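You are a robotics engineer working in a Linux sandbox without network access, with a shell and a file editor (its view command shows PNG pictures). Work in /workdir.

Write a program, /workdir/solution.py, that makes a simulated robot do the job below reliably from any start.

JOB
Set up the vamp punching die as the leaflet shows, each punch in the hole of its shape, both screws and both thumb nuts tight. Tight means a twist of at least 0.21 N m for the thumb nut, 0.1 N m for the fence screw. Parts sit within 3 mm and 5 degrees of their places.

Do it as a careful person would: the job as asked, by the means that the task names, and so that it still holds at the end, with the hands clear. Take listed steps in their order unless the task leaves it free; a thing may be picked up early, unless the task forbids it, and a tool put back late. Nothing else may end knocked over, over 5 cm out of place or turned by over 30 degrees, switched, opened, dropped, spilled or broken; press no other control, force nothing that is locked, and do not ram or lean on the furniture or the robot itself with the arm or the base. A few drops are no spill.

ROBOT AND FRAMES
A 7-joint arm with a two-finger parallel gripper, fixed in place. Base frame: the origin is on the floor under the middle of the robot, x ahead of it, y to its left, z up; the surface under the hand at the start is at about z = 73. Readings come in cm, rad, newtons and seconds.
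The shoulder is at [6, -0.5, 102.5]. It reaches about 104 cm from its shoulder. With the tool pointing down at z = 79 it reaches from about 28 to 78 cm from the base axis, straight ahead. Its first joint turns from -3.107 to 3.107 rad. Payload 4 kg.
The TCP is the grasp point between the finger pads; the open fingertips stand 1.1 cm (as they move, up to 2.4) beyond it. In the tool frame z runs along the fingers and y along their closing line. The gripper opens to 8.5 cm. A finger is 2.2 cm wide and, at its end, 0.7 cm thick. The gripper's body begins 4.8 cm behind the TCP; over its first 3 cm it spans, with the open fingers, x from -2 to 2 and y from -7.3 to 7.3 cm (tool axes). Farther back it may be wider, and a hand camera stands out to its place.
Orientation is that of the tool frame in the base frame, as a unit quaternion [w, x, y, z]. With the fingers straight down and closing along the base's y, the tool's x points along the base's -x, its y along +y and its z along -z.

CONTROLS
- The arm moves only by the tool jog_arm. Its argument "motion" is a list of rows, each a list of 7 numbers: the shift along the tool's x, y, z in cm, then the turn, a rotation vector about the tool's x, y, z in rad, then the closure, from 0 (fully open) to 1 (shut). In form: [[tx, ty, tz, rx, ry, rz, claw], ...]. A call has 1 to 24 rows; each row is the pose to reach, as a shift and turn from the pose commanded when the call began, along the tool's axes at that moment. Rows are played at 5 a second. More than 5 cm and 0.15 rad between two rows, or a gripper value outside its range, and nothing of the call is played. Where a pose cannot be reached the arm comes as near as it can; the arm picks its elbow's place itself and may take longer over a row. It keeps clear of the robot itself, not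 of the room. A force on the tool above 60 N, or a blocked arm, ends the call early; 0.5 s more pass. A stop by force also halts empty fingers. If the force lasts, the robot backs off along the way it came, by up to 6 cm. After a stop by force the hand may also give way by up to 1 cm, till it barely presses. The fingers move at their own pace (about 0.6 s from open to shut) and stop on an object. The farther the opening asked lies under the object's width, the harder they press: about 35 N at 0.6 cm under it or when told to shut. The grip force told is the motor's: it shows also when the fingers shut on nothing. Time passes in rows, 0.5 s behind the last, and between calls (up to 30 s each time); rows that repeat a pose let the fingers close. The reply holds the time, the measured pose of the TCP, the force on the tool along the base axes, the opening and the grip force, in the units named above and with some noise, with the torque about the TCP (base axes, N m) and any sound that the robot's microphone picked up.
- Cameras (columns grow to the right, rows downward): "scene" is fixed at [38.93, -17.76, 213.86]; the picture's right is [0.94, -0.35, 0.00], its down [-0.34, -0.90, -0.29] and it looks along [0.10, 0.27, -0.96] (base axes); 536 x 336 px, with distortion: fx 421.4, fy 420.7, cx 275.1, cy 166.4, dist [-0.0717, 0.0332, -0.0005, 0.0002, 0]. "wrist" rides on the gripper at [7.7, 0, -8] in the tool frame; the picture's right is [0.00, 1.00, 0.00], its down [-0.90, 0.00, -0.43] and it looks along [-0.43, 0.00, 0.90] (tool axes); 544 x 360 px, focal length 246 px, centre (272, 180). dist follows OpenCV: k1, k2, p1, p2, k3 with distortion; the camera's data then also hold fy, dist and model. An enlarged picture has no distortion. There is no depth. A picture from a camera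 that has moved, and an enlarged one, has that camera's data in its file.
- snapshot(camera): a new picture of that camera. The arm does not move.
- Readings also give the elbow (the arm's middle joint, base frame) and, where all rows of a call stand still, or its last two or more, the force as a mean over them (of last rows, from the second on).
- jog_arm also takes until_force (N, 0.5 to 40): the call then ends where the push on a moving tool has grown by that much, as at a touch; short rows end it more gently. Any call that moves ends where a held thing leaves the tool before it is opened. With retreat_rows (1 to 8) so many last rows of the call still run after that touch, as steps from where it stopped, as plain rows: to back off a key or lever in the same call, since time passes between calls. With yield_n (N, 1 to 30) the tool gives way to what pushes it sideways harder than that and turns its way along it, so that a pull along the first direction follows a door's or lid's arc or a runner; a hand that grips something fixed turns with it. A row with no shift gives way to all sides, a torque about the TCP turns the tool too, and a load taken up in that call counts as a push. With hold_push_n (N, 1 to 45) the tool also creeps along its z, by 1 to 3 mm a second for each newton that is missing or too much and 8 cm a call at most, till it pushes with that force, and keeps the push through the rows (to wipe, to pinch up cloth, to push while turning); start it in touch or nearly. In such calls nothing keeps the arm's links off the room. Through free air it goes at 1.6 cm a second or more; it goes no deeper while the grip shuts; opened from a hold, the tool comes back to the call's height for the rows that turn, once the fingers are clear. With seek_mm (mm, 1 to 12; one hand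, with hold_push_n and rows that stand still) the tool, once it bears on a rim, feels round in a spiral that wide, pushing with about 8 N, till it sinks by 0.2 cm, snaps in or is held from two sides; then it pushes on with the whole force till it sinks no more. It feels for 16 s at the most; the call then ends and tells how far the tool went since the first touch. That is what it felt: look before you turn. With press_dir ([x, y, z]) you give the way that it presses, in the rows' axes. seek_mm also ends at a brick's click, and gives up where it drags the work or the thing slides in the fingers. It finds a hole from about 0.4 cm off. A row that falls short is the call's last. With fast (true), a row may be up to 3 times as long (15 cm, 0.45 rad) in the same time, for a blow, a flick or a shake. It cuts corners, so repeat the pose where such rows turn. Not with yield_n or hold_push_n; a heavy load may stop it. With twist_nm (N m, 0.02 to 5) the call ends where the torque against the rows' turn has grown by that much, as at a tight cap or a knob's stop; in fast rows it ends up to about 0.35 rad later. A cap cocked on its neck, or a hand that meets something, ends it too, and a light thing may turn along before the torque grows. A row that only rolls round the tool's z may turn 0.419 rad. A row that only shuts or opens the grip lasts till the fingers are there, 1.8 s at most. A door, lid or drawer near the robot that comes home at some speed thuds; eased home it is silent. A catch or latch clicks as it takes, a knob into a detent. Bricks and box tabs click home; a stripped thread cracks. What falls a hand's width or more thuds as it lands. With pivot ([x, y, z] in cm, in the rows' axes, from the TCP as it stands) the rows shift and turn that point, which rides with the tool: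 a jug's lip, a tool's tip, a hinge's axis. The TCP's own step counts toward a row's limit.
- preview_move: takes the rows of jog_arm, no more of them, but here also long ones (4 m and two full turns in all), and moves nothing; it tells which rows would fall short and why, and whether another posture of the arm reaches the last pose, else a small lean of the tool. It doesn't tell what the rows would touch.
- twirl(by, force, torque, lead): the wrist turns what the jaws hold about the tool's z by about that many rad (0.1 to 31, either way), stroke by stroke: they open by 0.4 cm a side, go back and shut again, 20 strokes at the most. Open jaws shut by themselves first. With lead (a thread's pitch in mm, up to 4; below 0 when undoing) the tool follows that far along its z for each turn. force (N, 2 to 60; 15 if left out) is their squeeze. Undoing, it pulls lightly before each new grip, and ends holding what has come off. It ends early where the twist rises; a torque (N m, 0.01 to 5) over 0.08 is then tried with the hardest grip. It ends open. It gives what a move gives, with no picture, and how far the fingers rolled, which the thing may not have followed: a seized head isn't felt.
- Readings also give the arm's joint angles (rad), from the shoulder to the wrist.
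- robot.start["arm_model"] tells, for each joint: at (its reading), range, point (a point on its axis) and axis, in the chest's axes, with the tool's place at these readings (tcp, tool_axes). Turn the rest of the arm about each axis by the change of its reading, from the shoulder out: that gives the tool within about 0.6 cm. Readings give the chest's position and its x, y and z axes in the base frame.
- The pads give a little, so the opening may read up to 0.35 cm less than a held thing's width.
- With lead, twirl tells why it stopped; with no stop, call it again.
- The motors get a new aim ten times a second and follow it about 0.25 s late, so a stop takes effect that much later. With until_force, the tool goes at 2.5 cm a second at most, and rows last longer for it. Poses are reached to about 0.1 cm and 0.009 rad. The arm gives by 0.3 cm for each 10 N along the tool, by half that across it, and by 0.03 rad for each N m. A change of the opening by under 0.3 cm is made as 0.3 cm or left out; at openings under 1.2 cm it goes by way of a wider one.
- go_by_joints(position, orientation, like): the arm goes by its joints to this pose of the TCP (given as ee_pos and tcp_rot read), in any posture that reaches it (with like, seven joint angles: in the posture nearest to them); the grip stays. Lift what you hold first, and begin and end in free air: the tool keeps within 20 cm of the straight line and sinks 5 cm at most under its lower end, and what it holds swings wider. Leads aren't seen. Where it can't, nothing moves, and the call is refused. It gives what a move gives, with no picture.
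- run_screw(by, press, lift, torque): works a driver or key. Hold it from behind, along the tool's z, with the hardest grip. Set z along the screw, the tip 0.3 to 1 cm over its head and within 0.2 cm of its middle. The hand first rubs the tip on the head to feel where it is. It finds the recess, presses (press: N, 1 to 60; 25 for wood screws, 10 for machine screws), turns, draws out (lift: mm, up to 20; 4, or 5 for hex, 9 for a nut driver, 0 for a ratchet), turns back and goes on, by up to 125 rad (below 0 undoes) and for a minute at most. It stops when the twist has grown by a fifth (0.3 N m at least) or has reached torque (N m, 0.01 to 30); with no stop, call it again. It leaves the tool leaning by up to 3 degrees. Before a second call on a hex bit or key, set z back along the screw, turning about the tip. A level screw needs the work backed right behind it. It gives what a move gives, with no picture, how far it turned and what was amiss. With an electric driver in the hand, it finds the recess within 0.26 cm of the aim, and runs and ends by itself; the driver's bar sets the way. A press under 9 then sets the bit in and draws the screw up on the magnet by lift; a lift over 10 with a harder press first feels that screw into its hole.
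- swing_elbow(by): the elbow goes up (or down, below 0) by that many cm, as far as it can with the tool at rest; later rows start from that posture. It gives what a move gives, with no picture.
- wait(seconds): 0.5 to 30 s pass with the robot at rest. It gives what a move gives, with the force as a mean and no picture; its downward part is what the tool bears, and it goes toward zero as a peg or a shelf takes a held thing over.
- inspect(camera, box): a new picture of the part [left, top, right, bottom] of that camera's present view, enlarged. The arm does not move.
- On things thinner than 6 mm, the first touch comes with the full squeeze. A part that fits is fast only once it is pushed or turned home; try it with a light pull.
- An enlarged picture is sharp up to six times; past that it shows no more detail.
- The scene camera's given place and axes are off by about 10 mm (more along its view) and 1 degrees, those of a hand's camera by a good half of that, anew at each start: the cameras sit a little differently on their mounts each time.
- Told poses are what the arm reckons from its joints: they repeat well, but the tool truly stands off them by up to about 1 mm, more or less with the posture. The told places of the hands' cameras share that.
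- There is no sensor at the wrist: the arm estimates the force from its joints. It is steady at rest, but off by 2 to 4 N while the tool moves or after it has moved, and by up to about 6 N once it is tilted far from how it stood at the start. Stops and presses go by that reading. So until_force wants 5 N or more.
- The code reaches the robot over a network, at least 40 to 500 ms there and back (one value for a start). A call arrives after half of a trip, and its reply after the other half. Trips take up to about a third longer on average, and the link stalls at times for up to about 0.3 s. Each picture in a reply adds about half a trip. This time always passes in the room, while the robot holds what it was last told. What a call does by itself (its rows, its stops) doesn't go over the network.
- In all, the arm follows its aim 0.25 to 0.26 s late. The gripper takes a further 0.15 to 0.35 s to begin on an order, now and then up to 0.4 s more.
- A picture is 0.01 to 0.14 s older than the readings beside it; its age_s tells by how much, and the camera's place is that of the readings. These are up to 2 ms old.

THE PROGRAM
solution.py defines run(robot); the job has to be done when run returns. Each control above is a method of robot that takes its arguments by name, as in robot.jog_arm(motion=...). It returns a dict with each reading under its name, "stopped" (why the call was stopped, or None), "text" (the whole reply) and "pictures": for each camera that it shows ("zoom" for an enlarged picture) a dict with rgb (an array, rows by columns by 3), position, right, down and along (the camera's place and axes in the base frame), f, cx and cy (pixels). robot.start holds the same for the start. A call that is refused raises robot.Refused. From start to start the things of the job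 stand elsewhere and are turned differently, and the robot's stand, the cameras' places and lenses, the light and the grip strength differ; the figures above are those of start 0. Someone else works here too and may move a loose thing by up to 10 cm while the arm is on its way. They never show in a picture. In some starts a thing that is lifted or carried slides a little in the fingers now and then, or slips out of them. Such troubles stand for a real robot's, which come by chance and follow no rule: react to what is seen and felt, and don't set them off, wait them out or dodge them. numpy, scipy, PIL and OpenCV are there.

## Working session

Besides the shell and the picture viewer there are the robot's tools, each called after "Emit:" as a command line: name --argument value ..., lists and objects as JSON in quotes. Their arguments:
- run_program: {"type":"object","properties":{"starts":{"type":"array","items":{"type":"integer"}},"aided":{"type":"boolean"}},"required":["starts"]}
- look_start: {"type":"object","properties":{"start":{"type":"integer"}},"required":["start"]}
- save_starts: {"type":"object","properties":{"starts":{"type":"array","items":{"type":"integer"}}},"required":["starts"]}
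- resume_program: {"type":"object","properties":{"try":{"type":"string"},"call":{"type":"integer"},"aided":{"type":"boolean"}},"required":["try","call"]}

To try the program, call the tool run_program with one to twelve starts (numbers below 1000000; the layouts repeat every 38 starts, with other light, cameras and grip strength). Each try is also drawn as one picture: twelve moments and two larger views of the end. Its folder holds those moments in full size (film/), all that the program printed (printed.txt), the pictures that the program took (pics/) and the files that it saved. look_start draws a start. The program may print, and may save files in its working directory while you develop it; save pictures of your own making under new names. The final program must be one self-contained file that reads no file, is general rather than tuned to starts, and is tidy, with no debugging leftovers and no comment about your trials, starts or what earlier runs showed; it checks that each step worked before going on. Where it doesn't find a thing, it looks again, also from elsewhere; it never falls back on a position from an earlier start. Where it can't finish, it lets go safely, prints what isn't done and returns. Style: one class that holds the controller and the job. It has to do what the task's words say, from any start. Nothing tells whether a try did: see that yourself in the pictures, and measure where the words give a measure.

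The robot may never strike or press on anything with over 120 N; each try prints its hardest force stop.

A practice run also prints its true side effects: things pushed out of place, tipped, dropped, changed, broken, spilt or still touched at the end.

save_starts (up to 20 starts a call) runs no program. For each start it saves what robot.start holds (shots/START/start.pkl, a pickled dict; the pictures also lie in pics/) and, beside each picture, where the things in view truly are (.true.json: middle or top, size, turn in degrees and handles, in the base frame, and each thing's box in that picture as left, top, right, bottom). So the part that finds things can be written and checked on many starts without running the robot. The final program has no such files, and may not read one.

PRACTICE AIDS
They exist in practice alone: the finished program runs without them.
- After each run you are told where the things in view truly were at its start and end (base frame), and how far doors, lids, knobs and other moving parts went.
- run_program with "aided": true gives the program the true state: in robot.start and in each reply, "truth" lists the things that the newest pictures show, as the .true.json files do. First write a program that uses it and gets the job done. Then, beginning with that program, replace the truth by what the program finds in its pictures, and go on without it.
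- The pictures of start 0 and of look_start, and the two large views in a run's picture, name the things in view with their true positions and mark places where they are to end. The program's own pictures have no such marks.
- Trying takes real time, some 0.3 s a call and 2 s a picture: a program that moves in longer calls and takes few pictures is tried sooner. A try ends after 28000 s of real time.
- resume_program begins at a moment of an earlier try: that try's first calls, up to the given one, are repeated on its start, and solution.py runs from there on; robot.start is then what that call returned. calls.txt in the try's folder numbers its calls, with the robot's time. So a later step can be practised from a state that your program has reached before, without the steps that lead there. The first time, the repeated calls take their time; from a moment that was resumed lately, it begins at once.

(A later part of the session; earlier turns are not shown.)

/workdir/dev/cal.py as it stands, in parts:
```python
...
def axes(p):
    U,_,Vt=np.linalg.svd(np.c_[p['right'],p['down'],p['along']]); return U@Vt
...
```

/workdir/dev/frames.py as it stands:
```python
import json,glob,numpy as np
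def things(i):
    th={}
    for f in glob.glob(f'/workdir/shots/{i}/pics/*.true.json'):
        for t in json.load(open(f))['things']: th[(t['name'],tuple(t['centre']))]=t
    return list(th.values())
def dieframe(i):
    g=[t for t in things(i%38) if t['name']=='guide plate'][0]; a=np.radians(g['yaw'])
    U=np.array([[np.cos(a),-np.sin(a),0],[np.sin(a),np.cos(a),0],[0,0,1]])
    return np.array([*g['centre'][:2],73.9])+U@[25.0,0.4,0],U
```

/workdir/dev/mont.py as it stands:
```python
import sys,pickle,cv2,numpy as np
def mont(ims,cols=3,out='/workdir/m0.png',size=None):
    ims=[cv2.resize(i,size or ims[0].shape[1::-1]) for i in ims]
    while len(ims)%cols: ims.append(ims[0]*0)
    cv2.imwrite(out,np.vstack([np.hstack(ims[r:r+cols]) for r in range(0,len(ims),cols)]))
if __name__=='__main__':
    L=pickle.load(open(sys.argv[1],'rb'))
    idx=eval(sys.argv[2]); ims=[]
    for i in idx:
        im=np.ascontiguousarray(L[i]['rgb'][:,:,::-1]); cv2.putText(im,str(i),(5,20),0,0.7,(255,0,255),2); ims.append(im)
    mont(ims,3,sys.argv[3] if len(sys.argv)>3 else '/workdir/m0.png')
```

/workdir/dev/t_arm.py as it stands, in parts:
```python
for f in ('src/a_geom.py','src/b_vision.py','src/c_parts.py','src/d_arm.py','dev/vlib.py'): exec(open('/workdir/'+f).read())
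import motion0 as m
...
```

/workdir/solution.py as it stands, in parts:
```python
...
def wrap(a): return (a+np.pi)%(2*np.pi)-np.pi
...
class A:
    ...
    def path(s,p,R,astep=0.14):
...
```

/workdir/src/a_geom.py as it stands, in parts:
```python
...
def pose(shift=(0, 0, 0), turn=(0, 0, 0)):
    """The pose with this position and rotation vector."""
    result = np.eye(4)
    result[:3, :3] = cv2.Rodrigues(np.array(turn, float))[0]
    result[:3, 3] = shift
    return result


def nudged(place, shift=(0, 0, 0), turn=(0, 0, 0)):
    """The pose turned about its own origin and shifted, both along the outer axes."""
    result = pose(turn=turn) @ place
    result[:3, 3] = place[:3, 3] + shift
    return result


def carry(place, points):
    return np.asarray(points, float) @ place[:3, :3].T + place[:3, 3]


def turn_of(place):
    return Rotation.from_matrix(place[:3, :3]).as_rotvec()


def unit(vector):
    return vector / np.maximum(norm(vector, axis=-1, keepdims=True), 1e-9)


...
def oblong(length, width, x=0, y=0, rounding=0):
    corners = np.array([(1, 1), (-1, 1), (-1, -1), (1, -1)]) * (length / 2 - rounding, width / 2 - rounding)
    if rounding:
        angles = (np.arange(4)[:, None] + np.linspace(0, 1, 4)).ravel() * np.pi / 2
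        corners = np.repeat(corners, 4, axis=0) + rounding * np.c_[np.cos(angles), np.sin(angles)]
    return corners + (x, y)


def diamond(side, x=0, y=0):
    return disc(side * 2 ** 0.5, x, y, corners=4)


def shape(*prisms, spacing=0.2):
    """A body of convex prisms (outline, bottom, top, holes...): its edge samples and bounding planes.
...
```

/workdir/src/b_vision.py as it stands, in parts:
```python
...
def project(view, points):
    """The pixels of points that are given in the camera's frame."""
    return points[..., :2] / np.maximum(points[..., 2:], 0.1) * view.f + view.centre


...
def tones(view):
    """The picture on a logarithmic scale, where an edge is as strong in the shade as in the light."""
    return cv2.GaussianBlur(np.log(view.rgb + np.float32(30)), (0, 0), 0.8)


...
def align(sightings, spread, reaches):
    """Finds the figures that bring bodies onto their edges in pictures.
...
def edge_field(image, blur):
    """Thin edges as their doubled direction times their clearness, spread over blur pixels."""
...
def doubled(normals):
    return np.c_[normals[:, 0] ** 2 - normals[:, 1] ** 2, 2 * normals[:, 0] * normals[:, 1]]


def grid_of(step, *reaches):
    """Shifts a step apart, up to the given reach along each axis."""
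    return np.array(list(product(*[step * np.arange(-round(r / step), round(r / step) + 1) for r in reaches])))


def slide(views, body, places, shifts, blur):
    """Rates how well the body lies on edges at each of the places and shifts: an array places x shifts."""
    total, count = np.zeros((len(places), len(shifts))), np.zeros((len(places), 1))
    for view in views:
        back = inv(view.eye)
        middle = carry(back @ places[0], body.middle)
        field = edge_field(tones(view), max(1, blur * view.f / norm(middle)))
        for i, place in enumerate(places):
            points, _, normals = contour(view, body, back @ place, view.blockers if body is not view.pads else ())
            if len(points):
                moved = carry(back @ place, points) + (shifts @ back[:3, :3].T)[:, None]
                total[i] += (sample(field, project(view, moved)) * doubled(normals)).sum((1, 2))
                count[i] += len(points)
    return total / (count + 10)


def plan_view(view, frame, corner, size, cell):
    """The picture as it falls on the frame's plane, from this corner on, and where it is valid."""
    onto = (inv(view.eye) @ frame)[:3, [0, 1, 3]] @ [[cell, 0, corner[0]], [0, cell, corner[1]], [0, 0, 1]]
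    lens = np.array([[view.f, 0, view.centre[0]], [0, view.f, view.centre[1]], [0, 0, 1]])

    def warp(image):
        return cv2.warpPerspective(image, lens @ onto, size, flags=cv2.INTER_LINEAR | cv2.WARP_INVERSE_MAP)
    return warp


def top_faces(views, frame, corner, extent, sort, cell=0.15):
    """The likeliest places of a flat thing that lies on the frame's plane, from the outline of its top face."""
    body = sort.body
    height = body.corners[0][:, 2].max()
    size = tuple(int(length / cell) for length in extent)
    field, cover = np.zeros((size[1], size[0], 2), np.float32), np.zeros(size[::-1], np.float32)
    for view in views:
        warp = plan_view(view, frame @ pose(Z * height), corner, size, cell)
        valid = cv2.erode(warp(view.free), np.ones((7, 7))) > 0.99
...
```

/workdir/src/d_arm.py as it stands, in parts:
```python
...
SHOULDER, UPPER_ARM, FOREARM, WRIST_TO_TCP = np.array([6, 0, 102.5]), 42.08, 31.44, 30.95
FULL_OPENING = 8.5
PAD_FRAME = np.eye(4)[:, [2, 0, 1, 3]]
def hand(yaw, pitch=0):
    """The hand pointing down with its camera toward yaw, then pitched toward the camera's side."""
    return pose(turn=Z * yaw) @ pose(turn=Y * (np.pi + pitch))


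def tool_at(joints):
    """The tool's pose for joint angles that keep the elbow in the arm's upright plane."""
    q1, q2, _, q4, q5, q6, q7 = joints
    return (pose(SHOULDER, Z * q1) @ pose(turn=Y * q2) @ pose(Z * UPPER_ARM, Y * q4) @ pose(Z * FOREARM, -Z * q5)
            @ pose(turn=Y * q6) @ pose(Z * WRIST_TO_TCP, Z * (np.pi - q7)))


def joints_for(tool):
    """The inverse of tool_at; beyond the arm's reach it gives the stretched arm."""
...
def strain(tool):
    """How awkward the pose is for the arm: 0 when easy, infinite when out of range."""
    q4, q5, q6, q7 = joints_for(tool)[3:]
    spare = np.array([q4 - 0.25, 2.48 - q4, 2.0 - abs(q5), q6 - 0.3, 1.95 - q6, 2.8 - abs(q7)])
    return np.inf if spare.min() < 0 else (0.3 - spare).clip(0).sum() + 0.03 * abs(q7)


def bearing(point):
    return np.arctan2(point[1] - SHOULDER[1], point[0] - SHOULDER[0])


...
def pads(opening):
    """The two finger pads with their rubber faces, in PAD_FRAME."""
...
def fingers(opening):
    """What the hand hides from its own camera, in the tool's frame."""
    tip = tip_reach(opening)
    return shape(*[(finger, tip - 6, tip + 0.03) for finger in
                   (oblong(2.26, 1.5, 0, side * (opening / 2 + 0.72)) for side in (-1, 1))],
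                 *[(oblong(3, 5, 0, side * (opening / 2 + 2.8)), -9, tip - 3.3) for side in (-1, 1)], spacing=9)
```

```bash
cd /workdir && python3 - <<'EOF'
s=open('src/b_vision.py').read()
s=s.replace("view.blockers if body is not view.pads else ()","view.blockers")
a=s.index("def plan_view"); b=s.index("def top_faces")
s=s[:a]+'''def plan_view(view, image, plane, size, cell):
    """The image as it falls on a plane, in cells from the plane's origin on."""
    onto = (inv(view.eye) @ plane)[:3, [0, 1, 3]] * (cell, cell, 1)
    lens = np.array([[view.f, 0, view.centre[0]], [0, view.f, view.centre[1]], [0, 0, 1]])
    return cv2.warpPerspective(image, lens @ onto, size, flags=cv2.INTER_LINEAR | cv2.WARP_INVERSE_MAP)


def open_pixels(view):
    """1 where the hand is not in the picture."""
    mask = np.ones(view.rgb.shape[:2], np.float32)
    for body, place in view.blockers:
        for corners in body.corners:
            cv2.fillConvexPoly(mask, cv2.convexHull(project(view, carry(place, corners)).astype(np.int32)), 0)
    return mask


def top_faces(views, plane, extent, sort, cell=0.15):
    """The likeliest places of a flat thing on a plane, from the outline of its top face."""
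    body = sort.body
    height = body.corners[0][:, 2].max()
    size = tuple(2 * int(length / cell / 2) for length in extent)
    field, cover = np.zeros((size[1], size[0], 2), np.float32), np.zeros(size[::-1], np.float32)
    for view in views:
        image, valid = (plan_view(view, layer, plane @ pose(Z * height), size, cell)
                        for layer in (tones(view), open_pixels(view)))
        valid = cv2.erode(valid, np.ones((7, 7))) > 0.99
        field += edge_field(image, 1.5) * valid[..., None]
        cover += valid
    field = cv2.resize(field / (cover + 0.3)[..., None], None, fx=0.5, fy=0.5, interpolation=cv2.INTER_AREA)
    rim = (abs(body.points[:, 2] - height) < 1e-6) & (body.face_b[:, 2] > 0.5)
    points, normals = body.points[rim] / (2 * cell), np.cross(body.along[rim], Z)
    half = int(norm(points[:, :2], axis=1).max()) + 2
    field = np.pad(field, ((half, half), (half, half), (0, 0)))
    angles, scores = np.arange(0, np.pi * (2 if sort.turns == 1 else 1), 1.5 / half), []
    for angle in angles:
        turn = pose(turn=Z * angle)
        x, y = np.round(carry(turn, points)[:, :2] + half).astype(int).T
        pattern = np.zeros((2 * half + 1, 2 * half + 1, 2), np.float32)
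        np.add.at(pattern, (y, x), doubled(carry(turn, normals)) / len(points))
        scores.append(cv2.matchTemplate(field, pattern, cv2.TM_CCORR).astype(np.float16))
    best = np.max(scores, axis=0).astype(np.float32)
    peaks = np.argwhere(best == ndimage.maximum_filter(best, 7))
    peaks = peaks[np.argsort(-best[tuple(peaks.T)])[:4]]
    return [plane @ pose(np.array([2 * x + 0.5, 2 * y + 0.5, 0]) * cell,
                         Z * angles[np.argmax([score[y, x] for score in scores])]) for y, x in peaks]


def refine(views, body, place, spread, reaches, others=()):
    """Moves the body onto its edges, by about spread (shift, turn about its middle) along the base's axes.

    Returns its place and its support in each view. The others (body, place) may hide it.
    """
    centred = place @ pose(body.middle)

    def moved(figures):
        return nudged(centred, figures[:3], figures[3:]) @ pose(-body.middle)

    sightings = []
    for view in views:
        back = inv(view.eye)
        sightings.append((view, body, lambda figures, back=back: back @ moved(figures),
                          view.blockers + [(other, back @ spot) for other, spot in others]))
    figures, support = align(sightings, np.maximum(spread, 1e-4), reaches)
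    return moved(figures), support


def mean_support(support):
    return support[:, 0] @ support[:, 1] / (support[:, 1].sum() + 10)
'''
open('src/b_vision.py','w').write(s)
EOF
cat > src/e_class.py <<'EOF'


# ---------------------------------------------------------------- the job

class Setback(Exception):
    """A step did not work out."""


class DieSetter:
    """Finds the die and its parts with the hand's camera and puts them together."""

    def __init__(self, robot):
        self.robot = robot
        self.read(robot.start)
        self.goal = self.here
        self.claw = 1 - min(self.opening / FULL_OPENING, 1)
        self.told_mount = inv(self.here) @ self.told_eye(robot.start['pictures']['wrist'])
        self.correction = np.eye(4)
        self.frame = None

    # ------------------------------------------------------------ moving

    def read(self, reply):
        self.here = pose(reply['ee_pos'], Rotation.from_quat(np.roll(reply['tcp_rot'], -1)).as_rotvec())
        self.joints = np.array(reply['joint angles'])
        self.opening = reply['grip_width']
        self.force = np.array(reply['force'])
        return reply

    def play(self, poses, **guards):
        """Takes the tool through the poses. Returns why it stopped early, or None."""
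        while poses:
            back, rows = inv(self.goal), []
            for place in poses[:24]:
                step = back @ place
                if rows and norm(turn_of(step)) > 2.9:
                    break
                rows.append([*step[:3, 3], *turn_of(step), self.claw])
            reply = self.read(self.robot.jog_arm(motion=rows, **guards))
            if reply['stopped'] or 'out of reach' in reply['text']:
                self.goal = self.here
                return reply['stopped'] or 'a pose is out of reach'
            self.goal, poses = poses[len(rows) - 1], poses[len(rows):]
        return None

    def move(self, poses):
        """Goes through free air and comes to rest."""
        stopped = self.play(poses + poses[-1:] * 2)
        if stopped:
            raise Setback(stopped)
        self.goal = between(self.goal, self.here, 0.5)

    def set_opening(self, opening):
        self.claw = float(np.clip(1 - opening / FULL_OPENING, 0, 1))
        self.read(self.robot.jog_arm(motion=[[0] * 6 + [self.claw]]))

    def travel(self, target):
        self.move(swing(self.goal, target, self.joints[6]))

    def take_posture(self, target):
        """Goes to a pose in free air with the elbow straight up."""
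        try:
            self.read(self.robot.go_by_joints(
                position=list(target[:3, 3]), like=list(joints_for(target)),
                orientation=list(np.roll(Rotation.from_matrix(target[:3, :3]).as_quat(), 1))))
            self.goal = self.here
        except self.robot.Refused:
            pass
        self.travel(target)

    # ------------------------------------------------------------ looking

    @staticmethod
    def told_eye(picture):
        return np.r_[np.c_[picture['right'], picture['down'], picture['along'], picture['position']], [[0, 0, 0, 1]]]

    @property
    def mount(self):
        return self.told_mount @ self.correction

    def photo(self, points, margin=0.0):
        """A picture of the hand's camera that is enlarged to these points and a margin (cm) round them."""
        lens = self.robot.start['pictures']['wrist']
        size = np.array(lens['rgb'].shape[1::-1])
        seen = carry(inv(self.here @ self.mount), points)
        pixels = project(Record(f=lens['f'], centre=(lens['cx'], lens['cy'])), seen)
        span = np.ptp(pixels, axis=0) + 2 * margin * lens['f'] / seen[:, 2].mean()
        half = size / 2 * np.clip((span / size).max(), 1 / 6, 0.99)
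        middle = np.clip((pixels.min(0) + pixels.max(0)) / 2, half, size - half)
        picture = self.robot.inspect(camera='wrist', box=np.r_[middle - half, middle + half].tolist())['pictures']['zoom']
        told = self.told_eye(picture)
        return Record(rgb=picture['rgb'], f=picture['f'], centre=np.array([picture['cx'], picture['cy']]) - 0.5,
                      told=told, eye=told @ self.correction, tool=told @ inv(self.told_mount), opening=self.opening,
                      blockers=[(fingers(self.opening), inv(self.mount))])

    def viewpoint(self, point, yaw, distance, lean=(0, 0, 0)):
        """A pose from which the camera sees the point above the fingers, looking down but for the lean."""
        sight = carry(self.mount, unit(np.array([0, -0.27, 1])) * distance)
        outward = np.cross(carry(pose(turn=Z * bearing(point)), X), Z)
        options = []
        for extra in deg(np.arange(-40, 51, 5)):
            tool = pose(point, outward * extra) @ pose(turn=lean) @ hand(yaw, deg(10.5)) @ pose(-sight)
            options.append((abs(extra) + strain(tool), tool))
        return min(options, key=lambda option: option[0])[1]

    def finger_views(self):
        views = []
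        for opening in (7, 1.2):
            self.set_opening(opening)
            views.append(self.photo(carry(self.here @ PAD_FRAME, pads(self.opening).points), 1.1))
            views[-1].blockers = []
        return views

    def calibrate(self, finger_views, die_views=()):
        """Finds where the camera really sits on the hand, together with the die's place if that is in view."""
        start, frame = self.correction, self.frame

        def corrected(figures):
            return start @ pose(figures[:3], figures[3:6])

        def moved(figures):
            return nudged(frame, figures[6:9], Z * figures[9])

        sightings = [(view, pads(view.opening), lambda figures: inv(self.told_mount @ corrected(figures)) @ PAD_FRAME, [])
                     for view in finger_views]
        sightings += [(view, BASE.body, lambda figures, view=view: inv(view.told @ corrected(figures)) @ moved(figures),
                       view.blockers) for view in die_views]
        figures, support = align(sightings, [0.3] * 3 + [0.01] * 3 + [1, 1, 1, 0.05], (0.2, 0.2, 0.15, 0.1, 0.1, 0.05, 0.05))
        self.correction = corrected(figures)
        if die_views:
            self.frame = moved(figures)
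        return support[:, 0].min()

    def find_die(self):
        """Finds the die's base and calibrates the camera on it and on the finger pads."""
        first = bearing(self.here[:3, 3])
        finger_views = None
        for offset in deg([0, 35, -35, 15, -15, 70, -70]):
            middle = carry(pose(SHOULDER * (1, 1, 0), Z * (first + offset)), [53, 0, 73.5])
            overview = self.viewpoint(middle, first + offset, 46)
            self.take_posture(overview)
            finger_views = self.finger_views()
            shifts = grid_of(0.16, 1.6, 1.6, 1.6)
            score = sum(slide([view], pads(view.opening), [view.eye @ inv(self.mount) @ PAD_FRAME], shifts, 0.1)[0]
                        for view in finger_views)
            self.correction = self.correction @ pose(-shifts[score.argmax()] @ finger_views[0].eye[:3, :3])
            self.calibrate(finger_views)
            area = pose(middle, Z * (first + offset)) @ pose((-24, -42, 0))
            views = [self.photo(carry(area, [(4, side, 0), (44, side + 44, 0)])) for side in (0, 40)]
            fits = [refine(views, BASE.body, place, (1, 1, 1, 0, 0, 0.05), (0.8, 0.6, 0.4, 0.3, 0.2))
                    for place in top_faces(views, area, (48, 84), BASE, cell=0.2)]
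            self.frame = max(fits, key=lambda fit: mean_support(fit[1]))[0]
            if self.frame[:2, 1] @ middle[:2] < 0:
                self.frame = self.frame @ pose(turn=Z * np.pi)
            views = []
            for yaw, lean in ((-80, 0), (0, -18), (80, 0), (20, 28)):
                self.travel(self.viewpoint(carry(self.frame, Z * 3), self.heading + deg(yaw), 24, self.frame[:3, 0] * deg(lean)))
                views.append(self.photo(carry(self.frame, BASE.body.points), 1.5))
                shifts = grid_of(0.2, 1.4, 1.4, 1.4)
                self.frame = nudged(self.frame, shifts[slide(views, BASE.body, [self.frame], shifts, 0.15)[0].argmax()])
                self.frame, support = refine(views, BASE.body, self.frame, (1, 1, 1, 0, 0, 0.05), (0.4, 0.3, 0.2))
            quality = self.calibrate(finger_views, views)
            self.note('calib', quality, self.correction[:3, 3], turn_of(self.correction), self.frame[:3, 3], turn_of(self.frame))
            if quality > 0.3:
                return
        raise Setback('the die is not to be found')

    @property
    def heading(self):
        """The direction of the die's y axis."""
        return np.arctan2(self.frame[1, 1], self.frame[0, 1])

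    def survey_views(self):
        views = []
        for column in (-28, 0, 28):
            for lean in ((14, -22, 0), (-14, 0, 0), (14, 22, 0)):
                self.travel(self.viewpoint(carry(self.frame, (column, -5, 0)), self.heading, 43, self.frame[:3, :3] @ deg(lean)))
                views += [self.photo(carry(self.frame, np.c_[oblong(32, 20, column, row), np.zeros(4)])) for row in (5.5, -15.5)]
        return views
EOF
cat >> src/d_arm.py <<'EOF'


def between(start, end, share):
    return nudged(start, share * (end[:3, 3] - start[:3, 3]), share * turn_of(end @ start.T))


def line(start, end, step=4.5):
    """Poses along the straight way, at most step apart."""
    count = int(max(norm(end[:3, 3] - start[:3, 3]) / step, norm(turn_of(end @ start.T)) / 0.13)) + 1
    return [between(start, end, (i + 1) / count) for i in range(count)]


def swing(start, end, roll, step=4.5):
    """Poses along the way on which all joints turn evenly; roll is the last joint's angle at the start."""
    first, last = joints_for(start), joints_for(end)
    first[6] = roll + wrap(first[6] - roll)
    count = 4
    while True:
        poses = [tool_at(first + (last - first) * i / count) for i in range(count + 1)]
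        longest = max(max(norm(b[:3, 3] - a[:3, 3]) / step, norm(turn_of(b @ a.T)) / 0.14) for a, b in zip(poses, poses[1:]))
        if longest <= 1:
            return line(start, poses[1], step + 0.1) + poses[2:-1] + line(poses[-2], end, step + 0.1)
        count = int(count * longest) + 1
EOF
cat > dev/hooks.py <<'EOF'


# ======== development hooks
import pickle, time
np.set_printoptions(precision=3, suppress=True, linewidth=200)
class Spy:
    def __init__(s, robot): s.r = robot; s.calls = 0; s.time = robot.start['time_s']; s.f = open('calls.log', 'w'); s.truth = robot.start.get('truth')
    def __getattr__(s, name):
        a = getattr(s.r, name)
        if name in ('start', 'Refused'): return a
        def call(**kw):
            s.calls += 1
            r = a(**kw); s.time = r.get('time_s', s.time)
            if name != 'inspect': print(s.calls, name, len(kw.get('motion', [])), {k: v for k, v in kw.items() if k != 'motion'}, r['text'].replace('\n', ' | ')[:900], file=s.f, flush=True)
            return r
        return call
class Dev(DieSetter):
    def __init__(s, robot):
        s.log = open('log.txt', 'w'); s.shots = []; s.t0 = time.time(); super().__init__(Spy(robot))
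    def note(s, *a): print('[%d t%.0f r%.0f c%.0f]' % (s.robot.calls, s.robot.time, time.time() - s.t0, time.process_time()), *a, file=s.log, flush=True)
    def photo(s, *a, **k):
        v = super().photo(*a, **k); v.n = len(s.shots); s.shots.append(0)
        pickle.dump(vars(v), open('v%03d.pkl' % v.n, 'wb')); return v
EOF
cat > dev/run_collect.py <<'EOF'
def run(robot):
    s = Dev(robot); s.find_die(); s.note(s.joints)
    V = s.survey_views(); s.note(s.joints)
    pickle.dump(dict(frame=s.frame, correction=s.correction, told_mount=s.told_mount, views=[v.n for v in V]), open('survey.pkl', 'wb'))
    s.read(s.robot.swing_elbow(by=30)); s.note(s.joints)
EOF
cat > src/build.sh <<'EOF'
#!/bin/sh
# usage: build.sh [dev run file]
cd /workdir
if [ -n "$1" ]; then cat src/[a-y]_*.py dev/hooks.py $1 > solution.py; else cat src/[a-z]_*.py | grep -v '^ *self\.note(' > solution.py; fi
EOF
chmod +x src/build.sh; src/build.sh dev/run_collect.py; python3 -c "import solution"
```

```text
(no output)
```

Emit:
run_program --starts '[0,2]'

```text
start 0: the program crashed; ended at 0 s after 2 calls; force stops 0; side effects: none; picture: runs/017_start0/film.png
truly, at the start (base frame, cm): nylon pad middle [42.2, 53.8, 74.4], turned 147.0 degrees; brass fence middle [56.4, 12.9, 74.4], turned 123.0 degrees; guide plate middle [38.2, 46.0, 74.4], turned -45.0 degrees; strike plate middle [31.8, 39.6, 75.1], turned -45.0 degrees; round punch middle [83.1, 16.5, 75.7], turned -89.0 degrees; round punch middle [79.1, 24.0, 75.7], turned -36.0 degrees; diamond punch middle [87.0, 1.0, 75.7], turned 150.0 degrees; diamond punch middle [51.2, 7.1, 75.7], turned -129.0 degrees; slot punch middle [41.5, 22.4, 74.5], turned -148.0 degrees; slot punch middle [87.6, 6.3,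 74.5], turned -98.0 degrees; large punch middle [63.2, -0.6, 75.7], turned 4.0 degrees; rubber spring middle [70.3, 29.4, 75.1], turned 19.0 degrees; bronze bush middle [47.4, 2.4, 73.9], turned 140.0 degrees; rubber spring middle [68.3, 11.7, 75.1], turned 59.0 degrees; bronze bush middle [68.7, 0.7, 74.6], turned -70.0 degrees; thumb nut middle [67.8, 34.5, 74.7], turned 22.0 degrees
truly, at the end (base frame, cm): nylon pad middle [42.2, 53.8, 74.4], turned 147.0 degrees; brass fence middle [56.4, 12.9, 74.4], turned 123.0 degrees; guide plate middle [38.2, 46.0, 74.4], turned -45.0 degrees; strike plate middle [31.8, 39.6, 75.1], turned -45.0 degrees; round punch middle [83.1, 16.5, 75.7], turned -89.0 degrees; round punch middle [79.1, 24.0, 75.7], turned -36.0 degrees; diamond punch middle [87.0, 1.0, 75.7], turned 150.0 degrees; diamond punch middle [51.2, 7.1, 75.7], turned -129.0 degrees; slot punch middle [41.5, 22.4, 74.5], turned -148.0 degrees; slot punch middle [87.6, 6.3, 74.5], turned -98.0 degrees; large punch middle [63.2, -0.6, 75.7], turned 4.0 degrees; rubber spring middle [70.3, 29.4, 75.1], turned 19.0 degrees; bronze bush middle [47.4, 2.4, 73.9], turned 140.0 degrees; rubber spring middle [68.3, 11.7, 75.1], turned 59.0 degrees; bronze bush middle [68.7, 0.7, 74.6], turned -70.0 degrees; thumb nut middle [67.8, 34.5, 74.7], turned 22.0 degrees
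Traceback (most recent call last):
  File "solution.py", line 658, in run
    s = Dev(robot); s.find_die(); s.note(s.joints)
                    ~~~~~~~~~~^^
  File "solution.py", line 595, in find_die
    self.take_posture(overview)
    ~~~~~~~~~~~~~~~~~^^^^^^^^^^
  File "solution.py", line 523, in take_posture
    self.travel(target)
    ~~~~~~~~~~~^^^^^^^^
  File "solution.py", line 512, in travel
    self.move(swing(self.goal, target, self.joints[6]))
    ~~~~~~~~~^^^^^^^^^^^^^^^^^^^^^^^^^^^^^^^^^^^^^^^^^^
  File "solution.py", line 502, in move
    stopped = self.play(poses + poses[-1:] * 2)
  File "solution.py", line 493, in play
    reply = self.read(self.robot.jog_arm(motion=rows, **guards))
                      ~~~~~~~~~~~~~~~~~~^^^^^^^^^^^^^^^^^^^^^^^
  File "solution.py", line 646, in call
    r = a(**kw); s.time = r.get('time_s', s.time)
Refused: row 2 steps farther than a row can; nothing moved

start 2: the program crashed; ended at 0 s after 2 calls; force stops 0; side effects: none; picture: runs/017_start2/film.png
truly, at the start (base frame, cm): nylon pad middle [39.6, 50.2, 74.4], turned -45.0 degrees; brass fence middle [45.2, 9.7, 74.4], turned -146.0 degrees; guide plate middle [31.1, 46.0, 74.4], turned -45.0 degrees; strike plate middle [24.7, 39.6, 75.1], turned -45.0 degrees; round punch middle [37.0, 8.0, 74.4], turned -109.0 degrees; round punch middle [63.2, 25.6, 75.7], turned -72.0 degrees; diamond punch middle [66.1, 0.9, 75.7], turned 129.0 degrees; diamond punch middle [77.6, 17.6, 75.7], turned -98.0 degrees; slot punch middle [66.6, 29.8, 75.7], turned -103.0 degrees; slot punch middle [78.3, 5.9, 74.5], turned -43.0 degrees; large punch middle [56.4, -1.4, 75.7], turned -52.0 degrees; rubber spring middle [55.3, 16.3, 75.1], turned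 92.0 degrees; bronze bush middle [65.7, 5.9, 74.6], turned 128.0 degrees; rubber spring middle [59.8, 29.9, 75.1], turned -99.0 degrees; bronze bush middle [71.7, -6.8, 74.6], turned -139.0 degrees; thumb nut middle [71.0, 24.3, 74.7], turned 151.0 degrees
truly, at the end (base frame, cm): nylon pad middle [39.6, 50.2, 74.4], turned -45.0 degrees; brass fence middle [45.2, 9.7, 74.4], turned -146.0 degrees; guide plate middle [31.1, 46.0, 74.4], turned -45.0 degrees; strike plate middle [24.7, 39.6, 75.1], turned -45.0 degrees; round punch middle [37.0, 8.0, 74.4], turned -109.0 degrees; round punch middle [63.2, 25.6, 75.7], turned -72.0 degrees; diamond punch middle [66.1, 0.9, 75.7], turned 129.0 degrees; diamond punch middle [77.6, 17.6, 75.7], turned -98.0 degrees; slot punch middle [66.6, 29.8, 75.7], turned -103.0 degrees; slot punch middle [78.3, 5.9, 74.5], turned -43.0 degrees; large punch middle [56.4, -1.4, 75.7], turned -52.0 degrees; rubber spring middle [55.3, 16.3, 75.1], turned 92.0 degrees; bronze bush middle [65.7, 5.9, 74.6], turned 128.0 degrees; rubber spring middle [59.8, 29.9, 75.1], turned -99.0 degrees; bronze bush middle [71.7, -6.8, 74.6], turned -139.0 degrees; thumb nut middle [71.0, 24.3, 74.7], turned 151.0 degrees
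Traceback (most recent call last):
  File "solution.py", line 658, in run
    s = Dev(robot); s.find_die(); s.note(s.joints)
                    ~~~~~~~~~~^^
  File "solution.py", line 595, in find_die
    self.take_posture(overview)
    ~~~~~~~~~~~~~~~~~^^^^^^^^^^
  File "solution.py", line 523, in take_posture
    self.travel(target)
    ~~~~~~~~~~~^^^^^^^^
  File "solution.py", line 512, in travel
    self.move(swing(self.goal, target, self.joints[6]))
    ~~~~~~~~~^^^^^^^^^^^^^^^^^^^^^^^^^^^^^^^^^^^^^^^^^^
  File "solution.py", line 502, in move
    stopped = self.play(poses + poses[-1:] * 2)
  File "solution.py", line 493, in play
    reply = self.read(self.robot.jog_arm(motion=rows, **guards))
                      ~~~~~~~~~~~~~~~~~~^^^^^^^^^^^^^^^^^^^^^^^
  File "solution.py", line 646, in call
    r = a(**kw); s.time = r.get('time_s', s.time)
Refused: row 2 steps farther than a row can; nothing moved
```

```bash
cd /workdir && sed -i 's/end @ start\.T/end @ inv(start)/g; s/b @ a\.T/b @ inv(a)/' src/d_arm.py && python3 - <<'EOF'
s=open('dev/hooks.py').read()
s=s.replace("            r = a(**kw); s.time","            try: r = a(**kw)\n            except s.r.Refused as e: print(s.calls, name, kw, 'REFUSED', e, file=s.f, flush=True); raise\n            s.time")
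open('dev/hooks.py','w').write(s)
EOF
src/build.sh dev/run_collect.py; python3 - <<'EOF'
from solution import *
import pickle
for i in (0,2,13):
    st=pickle.load(open(f'shots/{i}/start.pkl','rb'))
    class R: start=st
    s=DieSetter(R); first=bearing(s.here[:3,3]); middle = carry(pose(SHOULDER * (1, 1, 0), Z * (first)), [53, 0, 73.5])
    T=s.viewpoint(middle,first,46); print(T[:3,3],joints_for(T),strain(T),s.joints,joints_for(s.here),len(swing(s.here,T,s.joints[6])))
EOF
```

```text
[79.57  34.932 97.659] [ 0.443  1.431  0.     0.    -0.001  2.592  3.14 ] inf [-0.017  0.293 -0.611  1.55   0.171  1.351  2.531] [0.442 0.237 0.    1.567 0.    1.338 2.699] 14
[30.614 77.779 97.89 ] [ 1.264  1.429  0.     0.    -0.001  2.594  3.141] inf [ 1.265  0.305  0.007  1.396 -0.002  1.442  1.883] [1.264 0.305 0.    1.396 0.    1.44  1.878] 18
[87.317  4.581 97.674] [ 0.056  1.431  0.     0.    -0.001  2.592  3.141] inf [ 2.208 -0.74   1.382  1.676  0.723  1.62   2.293] [ 0.054  0.179  0.     1.648 -0.002  1.317  3.088] 13
```

```bash
cd /workdir && sed -i 's/return pose(turn=Z \* yaw) @ pose(turn=Y \* (np.pi + pitch))/return pose(turn=Z * (yaw + np.pi)) @ pose(turn=Y * (np.pi + pitch))/' src/d_arm.py && src/build.sh dev/run_collect.py; python3 - <<'EOF'
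from solution import *
import pickle,sys
sys.path.insert(0,'dev')
from frames import *
for i in (0,10,13,19):
    st=pickle.load(open(f'shots/{i}/start.pkl','rb'))
    class R: start=st
    s=DieSetter(R); first=bearing(s.here[:3,3]); middle = carry(pose(SHOULDER * (1, 1, 0), Z * (first)), [53, 0, 73.5])
    T=s.viewpoint(middle,first,46); print(T[:3,3],joints_for(T),strain(T),len(swing(s.here,T,s.joints[6])))
    o,U=dieframe(i); s.frame=np.eye(4); s.frame[:3]=np.c_[U,o]
    for column in (-28, 0, 28):
        for lean in ((14, -22, 0), (-14, 0, 0), (14, 22, 0)):
            T=s.viewpoint(carry(s.frame, (column, -5, 0)), s.heading, 43, s.frame[:3, :3] @ deg(lean))
            if i in (10,13): print('  ',(inv(s.frame)@T@s.mount)[:3,3],joints_for(T),round(strain(T),2))
EOF
```

```text
[ 48.277  19.934 110.289] [ 0.44   0.234  0.     1.423 -0.     1.301  0.002] 6.039403357915593e-05 22
[ 51.609  10.378 110.273] [ 0.224  0.235  0.     1.422 -0.     1.301  0.   ] 3.2722692924402153e-06 23
   [-43.998 -15.194  38.591] [ 1.84   0.718  0.     1.026  0.561  1.532 -1.079] 0.03
   [-24.76   -1.258  42.716] [ 1.215  0.579  0.     0.961 -0.031  1.483 -0.426] 0.01
   [-12.108 -15.2    38.634] [ 0.939  0.05   0.     2.045 -0.528  0.613  0.18 ] 0.01
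   [-15.998 -15.194  38.591] [ 1.456  0.222  0.     1.839  0.654  1.068 -0.955] 0.03
   [-0.074  1.677 42.48 ] [0.781 0.566 0.    0.969 0.    1.581 0.004] 0.0
   [ 15.892 -15.2    38.634] [ 0.104  0.229  0.     1.829 -0.653  1.075  0.962] 0.03
   [ 12.002 -15.194  38.591] [ 0.615  0.052  0.     2.043  0.517  0.606 -0.156] 0.0
   [24.599 -1.233 42.701] [0.349 0.585 0.    0.95  0.032 1.487 0.433] 0.01
   [ 43.892 -15.2    38.634] [-0.273  0.731  0.     1.002 -0.56   1.544  1.076] 0.03
[ 52.678   2.567 110.303] [ 0.055  0.235  0.     1.422 -0.     1.302  0.001] 2.998552142017615e-05 25
   [-43.956 -15.238  38.598] [ 1.286  0.361  0.     1.638  0.521  1.428 -1.401] 0.04
   [-28.013   5.313  41.747] [ 0.406  0.374  0.     1.279 -0.024  1.545 -0.405] 0.01
   [-13.541 -12.145  39.863] [-0.161 -0.303  0.     2.235 -0.477  0.954  0.347] 0.07
   [-15.145 -11.919  39.648] [ 0.638 -0.184  0.     2.165  0.545  1.145 -0.815] 0.02
   [-0.013  5.313 41.747] [-0.219  0.307  0.     1.376  0.013  1.518  0.218] 0.01
   [ 15.931 -15.239  38.608] [-1.215  0.178  0.     1.895 -0.55   1.332  1.384] 0.04
   [ 14.428 -12.766  40.059] [-0.843 -0.122  0.     2.105 -0.1    0.679  0.941] 0.03
   [27.987  5.313 41.747] [-0.719  0.658  0.     0.807  0.041  1.722  0.724] 0.09
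   [ 41.586 -17.672  38.782] [-1.419  0.707  0.     1.062 -0.527  1.635  1.445] 0.04
[ 48.07  -20.301 110.278] [-0.45   0.234  0.     1.424 -0.     1.301  0.002] 6.552158318028947e-05 22
```

```bash
cd /workdir && python3 - <<'EOF'
s=open('src/e_class.py').read()
s=s.replace("""            for lean in ((14, -22, 0), (-14, 0, 0), (14, 22, 0)):
                self.travel(self.viewpoint(carry(self.frame, (column, -5, 0)), self.heading, 43, self.frame[:3, :3] @ deg(lean)))
""","""            for forward, sideways in ((15, -19), (-14, 0), (15, 19)):
                lean = self.frame[:3, :3] @ deg([forward, sideways - 0.4 * column, 0])
                self.travel(self.viewpoint(carry(self.frame, (column, -5, 0)), self.heading, 43, lean))
""")
open('src/e_class.py','w').write(s)
EOF
src/build.sh dev/run_collect.py
```

```text
(no output)
```

Emit:
run_program --starts '[13]'

```text
start 13: the program ran to its end; ended at 58 s after 44 calls; force stops 0; side effects: none; picture: runs/018_start13/film.png
truly, at the start (base frame, cm): nylon pad middle [58.5, 12.5, 74.4], turned -90.0 degrees; brass fence middle [56.7, -23.1, 74.4], turned 177.0 degrees; guide plate middle [49.5, 15.5, 74.4], turned -90.0 degrees; strike plate middle [38.7, 15.1, 75.1], turned 96.0 degrees; round punch middle [63.2, -27.3, 75.7], turned 28.0 degrees; diamond punch middle [31.9, -32.6, 75.7], turned -83.0 degrees; slot punch middle [35.6, -20.5, 74.5], turned 15.0 degrees; slot punch middle [56.2, -47.8, 74.5], turned 166.0 degrees; large punch middle [26.6, -22.0, 75.7], turned 2.0 degrees; rubber spring middle [57.9, -5.7, 75.1], turned 96.0 degrees; bronze bush middle [61.8, -44.5, 74.6], turned 134.0 degrees; rubber spring middle [37.8, -7.0, 75.1], turned -113.0 degrees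; bronze bush middle [31.8, -40.6, 74.6], turned -150.0 degrees; thumb nut middle [39.1, -30.3, 74.7], turned -96.0 degrees; fence screw middle [34.3, -23.5, 74.3], turned 112.0 degrees; thumb nut middle [31.7, -3.2, 74.7], turned 84.0 degrees
truly, at the end (base frame, cm): nylon pad middle [58.5, 12.5, 74.4], turned -90.0 degrees; brass fence middle [56.7, -23.1, 74.4], turned 177.0 degrees; guide plate middle [49.5, 15.5, 74.4], turned -90.0 degrees; strike plate middle [38.7, 15.1, 75.1], turned 96.0 degrees; round punch middle [27.2, -32.0, 75.7], turned 152.0 degrees; round punch middle [63.2, -27.3, 75.7], turned 28.0 degrees; diamond punch middle [37.8, -47.5, 75.7], turned -66.0 degrees; diamond punch middle [31.9, -32.6, 75.7], turned -83.0 degrees; slot punch middle [35.6, -20.5, 74.5], turned 15.0 degrees; slot punch middle [56.2, -47.8, 74.5], turned 166.0 degrees; large punch middle [26.6, -22.0, 75.7], turned 2.0 degrees; rubber spring middle [57.9, -5.7, 75.1], turned 96.0 degrees; bronze bush middle [61.8, -44.5, 74.6], turned 134.0 degrees; rubber spring middle [37.8, -7.0, 75.1], turned -113.0 degrees; bronze bush middle [31.8, -40.6, 74.6], turned -150.0 degrees; thumb nut middle [39.1, -30.3, 74.7], turned -96.0 degrees
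```

```bash
cd /workdir && cat runs/018_start13/log.txt; head -c 1500 runs/018_start13/calls.log; cat >> dev/vlib.py <<'EOF'
def loadv(run,n):
    return Record(**pickle.load(open(f'/workdir/runs/{run}/v{n:03d}.pkl','rb')))
def show(run,ns,out='/workdir/m0.png',cols=3,size=None):
    ims=[]
    for n in ns:
        im=np.ascontiguousarray(loadv(run,n).rgb[:,:,::-1]); cv2.putText(im,str(n),(5,20),0,0.7,(255,0,255),2); ims.append(im)
    mont(ims,cols,out,size)
EOF
cat > dev/all.py <<'EOF'
import glob
for f in sorted(glob.glob('/workdir/src/[a-y]_*.py'))+['/workdir/dev/vlib.py']: exec(compile(open(f).read(),f,'exec'))
EOF
python3 -c "
exec(open('dev/all.py').read()); show('018_start13',range(2,26),cols=4,size=(408,270))"
```

```text
[16 t29 r36 c5] calib 0.46835961577467844 [-0.325  0.073  0.326] [ 0.011  0.005 -0.003] [50.027 -9.498 73.907] [-0.     0.    -1.572]
[16 t29 r36 c5] [-0.857  0.264 -0.347  2.157 -0.349  0.55   1.14 ]
[43 t56 r72 c5] [-1.871  0.562 -0.881  1.407 -0.038  1.26   1.091]
[44 t58 r76 c5] [-1.417  0.421 -0.103  1.426 -0.438  1.34   1.422]
1 go_by_joints 0 {'position': [np.float64(52.67755697620521), np.float64(2.5671071425031693), np.float64(110.30251367264859)], 'like': [np.float64(0.054824572864875326), np.float64(0.23464303927621177), np.float64(0.0), np.float64(1.4219022680020414), np.float64(-0.0001828192587896271), np.float64(1.301787862931685), np.float64(0.0009995173806725383)], 'orientation': [np.float64(-0.0025521842015772964), np.float64(0.9954174957909142), np.float64(0.027775220166956265), np.float64(0.09146601868357411)]} time_s: 7.3 | ee_pos: [52.7, 2.58, 110.29] | tcp_rot: [-0.003, 0.995, 0.028, 0.092] | force: [-0.3, 1.3, 1.7] | moment: [-0.19, -0.1, 0.06] | grip_width: 8.5 | finger_force: 0.1 | joint angles: [0.058, 0.236, 0.009,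 1.421, -0.005, 1.302, 0.009] | elbow: [15.81, -0.01, 143.39] | chest position: [-0.0, 0.01, 102.47] | chest axes: [[1.0, 0.0, 0.0], [0.0, 1.0, 0.0], [0.0, 0.0, 1.0]]
2 jog_arm 6 {} time_s: 9.2 | ee_pos: [52.7, 2.54, 110.31] | tcp_rot: [-0.003, 0.995, 0.028, 0.092] | force: [-0.2, 1.4, 1.7] | mean force: [-0.21, 1.42, 1.68] | moment: [-0.25, -0.11, 0.01] | grip_width: 8.5 | finger_force: 0.0 | joint angles: [0.058, 0.234, 0.009, 1.421, -0.005, 1.302, 0.009] | elbow: [15.81, -0.01, 143.39] | joints allow a turn about the tool's z of: [3.142, -3.142] | chest position: [-0.0, 0.01, 102.47] | chest axes: [[1.0, 0.0, 0.0], [0.0, 1.0, 0.0], [0.0, 0.0, 1.0]]
3 jog_arm 1 {} time_s: 10.3 | ee_pos: [52.71, 2.54, 110.31] | tcp_rot: [-0.003, 0.995, 0.028, 0.092] | force: [-0.1, 1
```

View /workdir/m0.png

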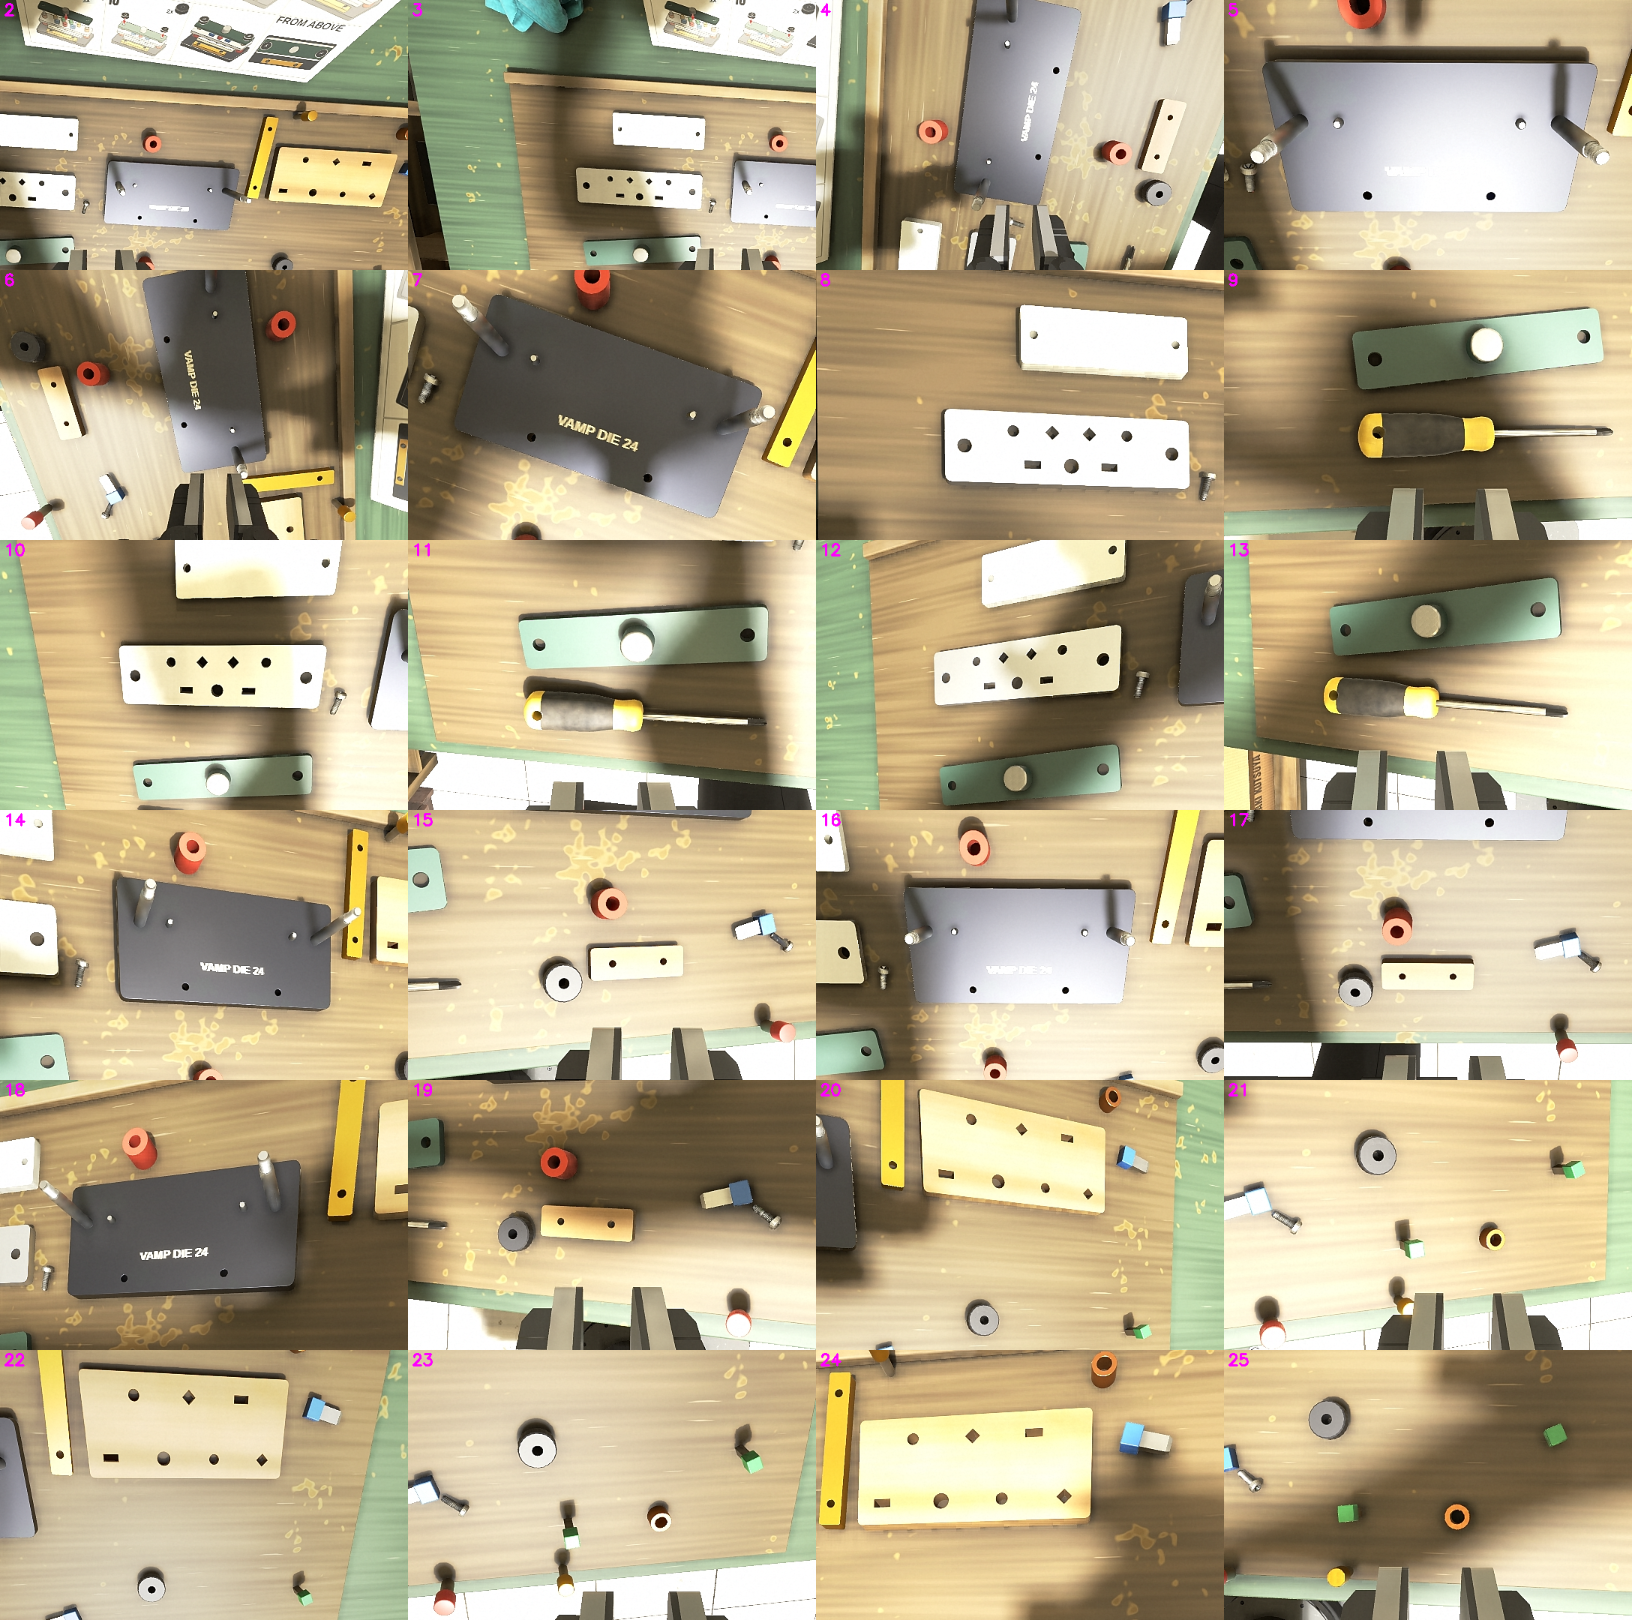

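```bash
cd /workdir && python3 - <<'EOF'
s=open('src/e_class.py').read()
a=s.index("        for column in (-28, 0, 28):"); b=s.index("        return views",a)
s=s[:a]+"""        for column, (forward, sideways), row in product((-28, 0, 28), ((14, -19), (-15, 0), (14, 19)), (5, -15.5)):
            tile = self.frame @ pose((column, row, 1))
            lean = tile[:3, :3] @ deg([forward + 0.6 * (row + 5), sideways - 0.4 * column, 0])
            self.travel(self.viewpoint(tile[:3, 3], self.heading, 37, lean))
            views.append(self.photo(carry(tile, np.c_[diamond(1) * (24, 16), np.zeros(4)]), 0.4))
"""+s[b:]
s=s.replace("[0, -0.27, 1]","[0, -0.24, 1]").replace("deg(10.5)","deg(12)").replace("self.heading + deg(yaw), 24,","self.heading + deg(yaw), 28,")
s=s.replace("""        self.move(swing(self.goal, target, self.joints[6]))
""","""        self.move(swing(self.goal, target, self.joints[6]))
        if abs(self.joints[2]) > 0.7:
            self.read(self.robot.swing_elbow(by=30))
""")
s=s.replace("position=list(target[:3, 3]), like=list(joints_for(target)),","position=target[:3, 3].tolist(), like=joints_for(target).tolist(),").replace("orientation=list(np.roll(Rotation.from_matrix(target[:3, :3]).as_quat(), 1))))","orientation=np.roll(Rotation.from_matrix(target[:3, :3]).as_quat(), 1).tolist()))")
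open('src/e_class.py','w').write(s)
s=open('src/d_arm.py').read()
s=s.replace("q4, q5, q6, q7 = joints_for(tool)[3:]","_, q2, _, q4, q5, q6, q7 = joints_for(tool)").replace("[q4 - 0.25,","[q2 + 0.35, q4 - 0.25,")
open('src/d_arm.py','w').write(s)
EOF
sed -i '/swing_elbow/d' dev/run_collect.py; src/build.sh dev/run_collect.py; rm -rf runs/017* runs/018*; df -h /workdir | tail -1; (for i in $(seq 40); do free -m | awk '/Mem/{print $3}'; sleep 8; done > /tmp/mem.txt &) 
```

```text
/dev/vda        252G  1.7G   80G   3% /
```

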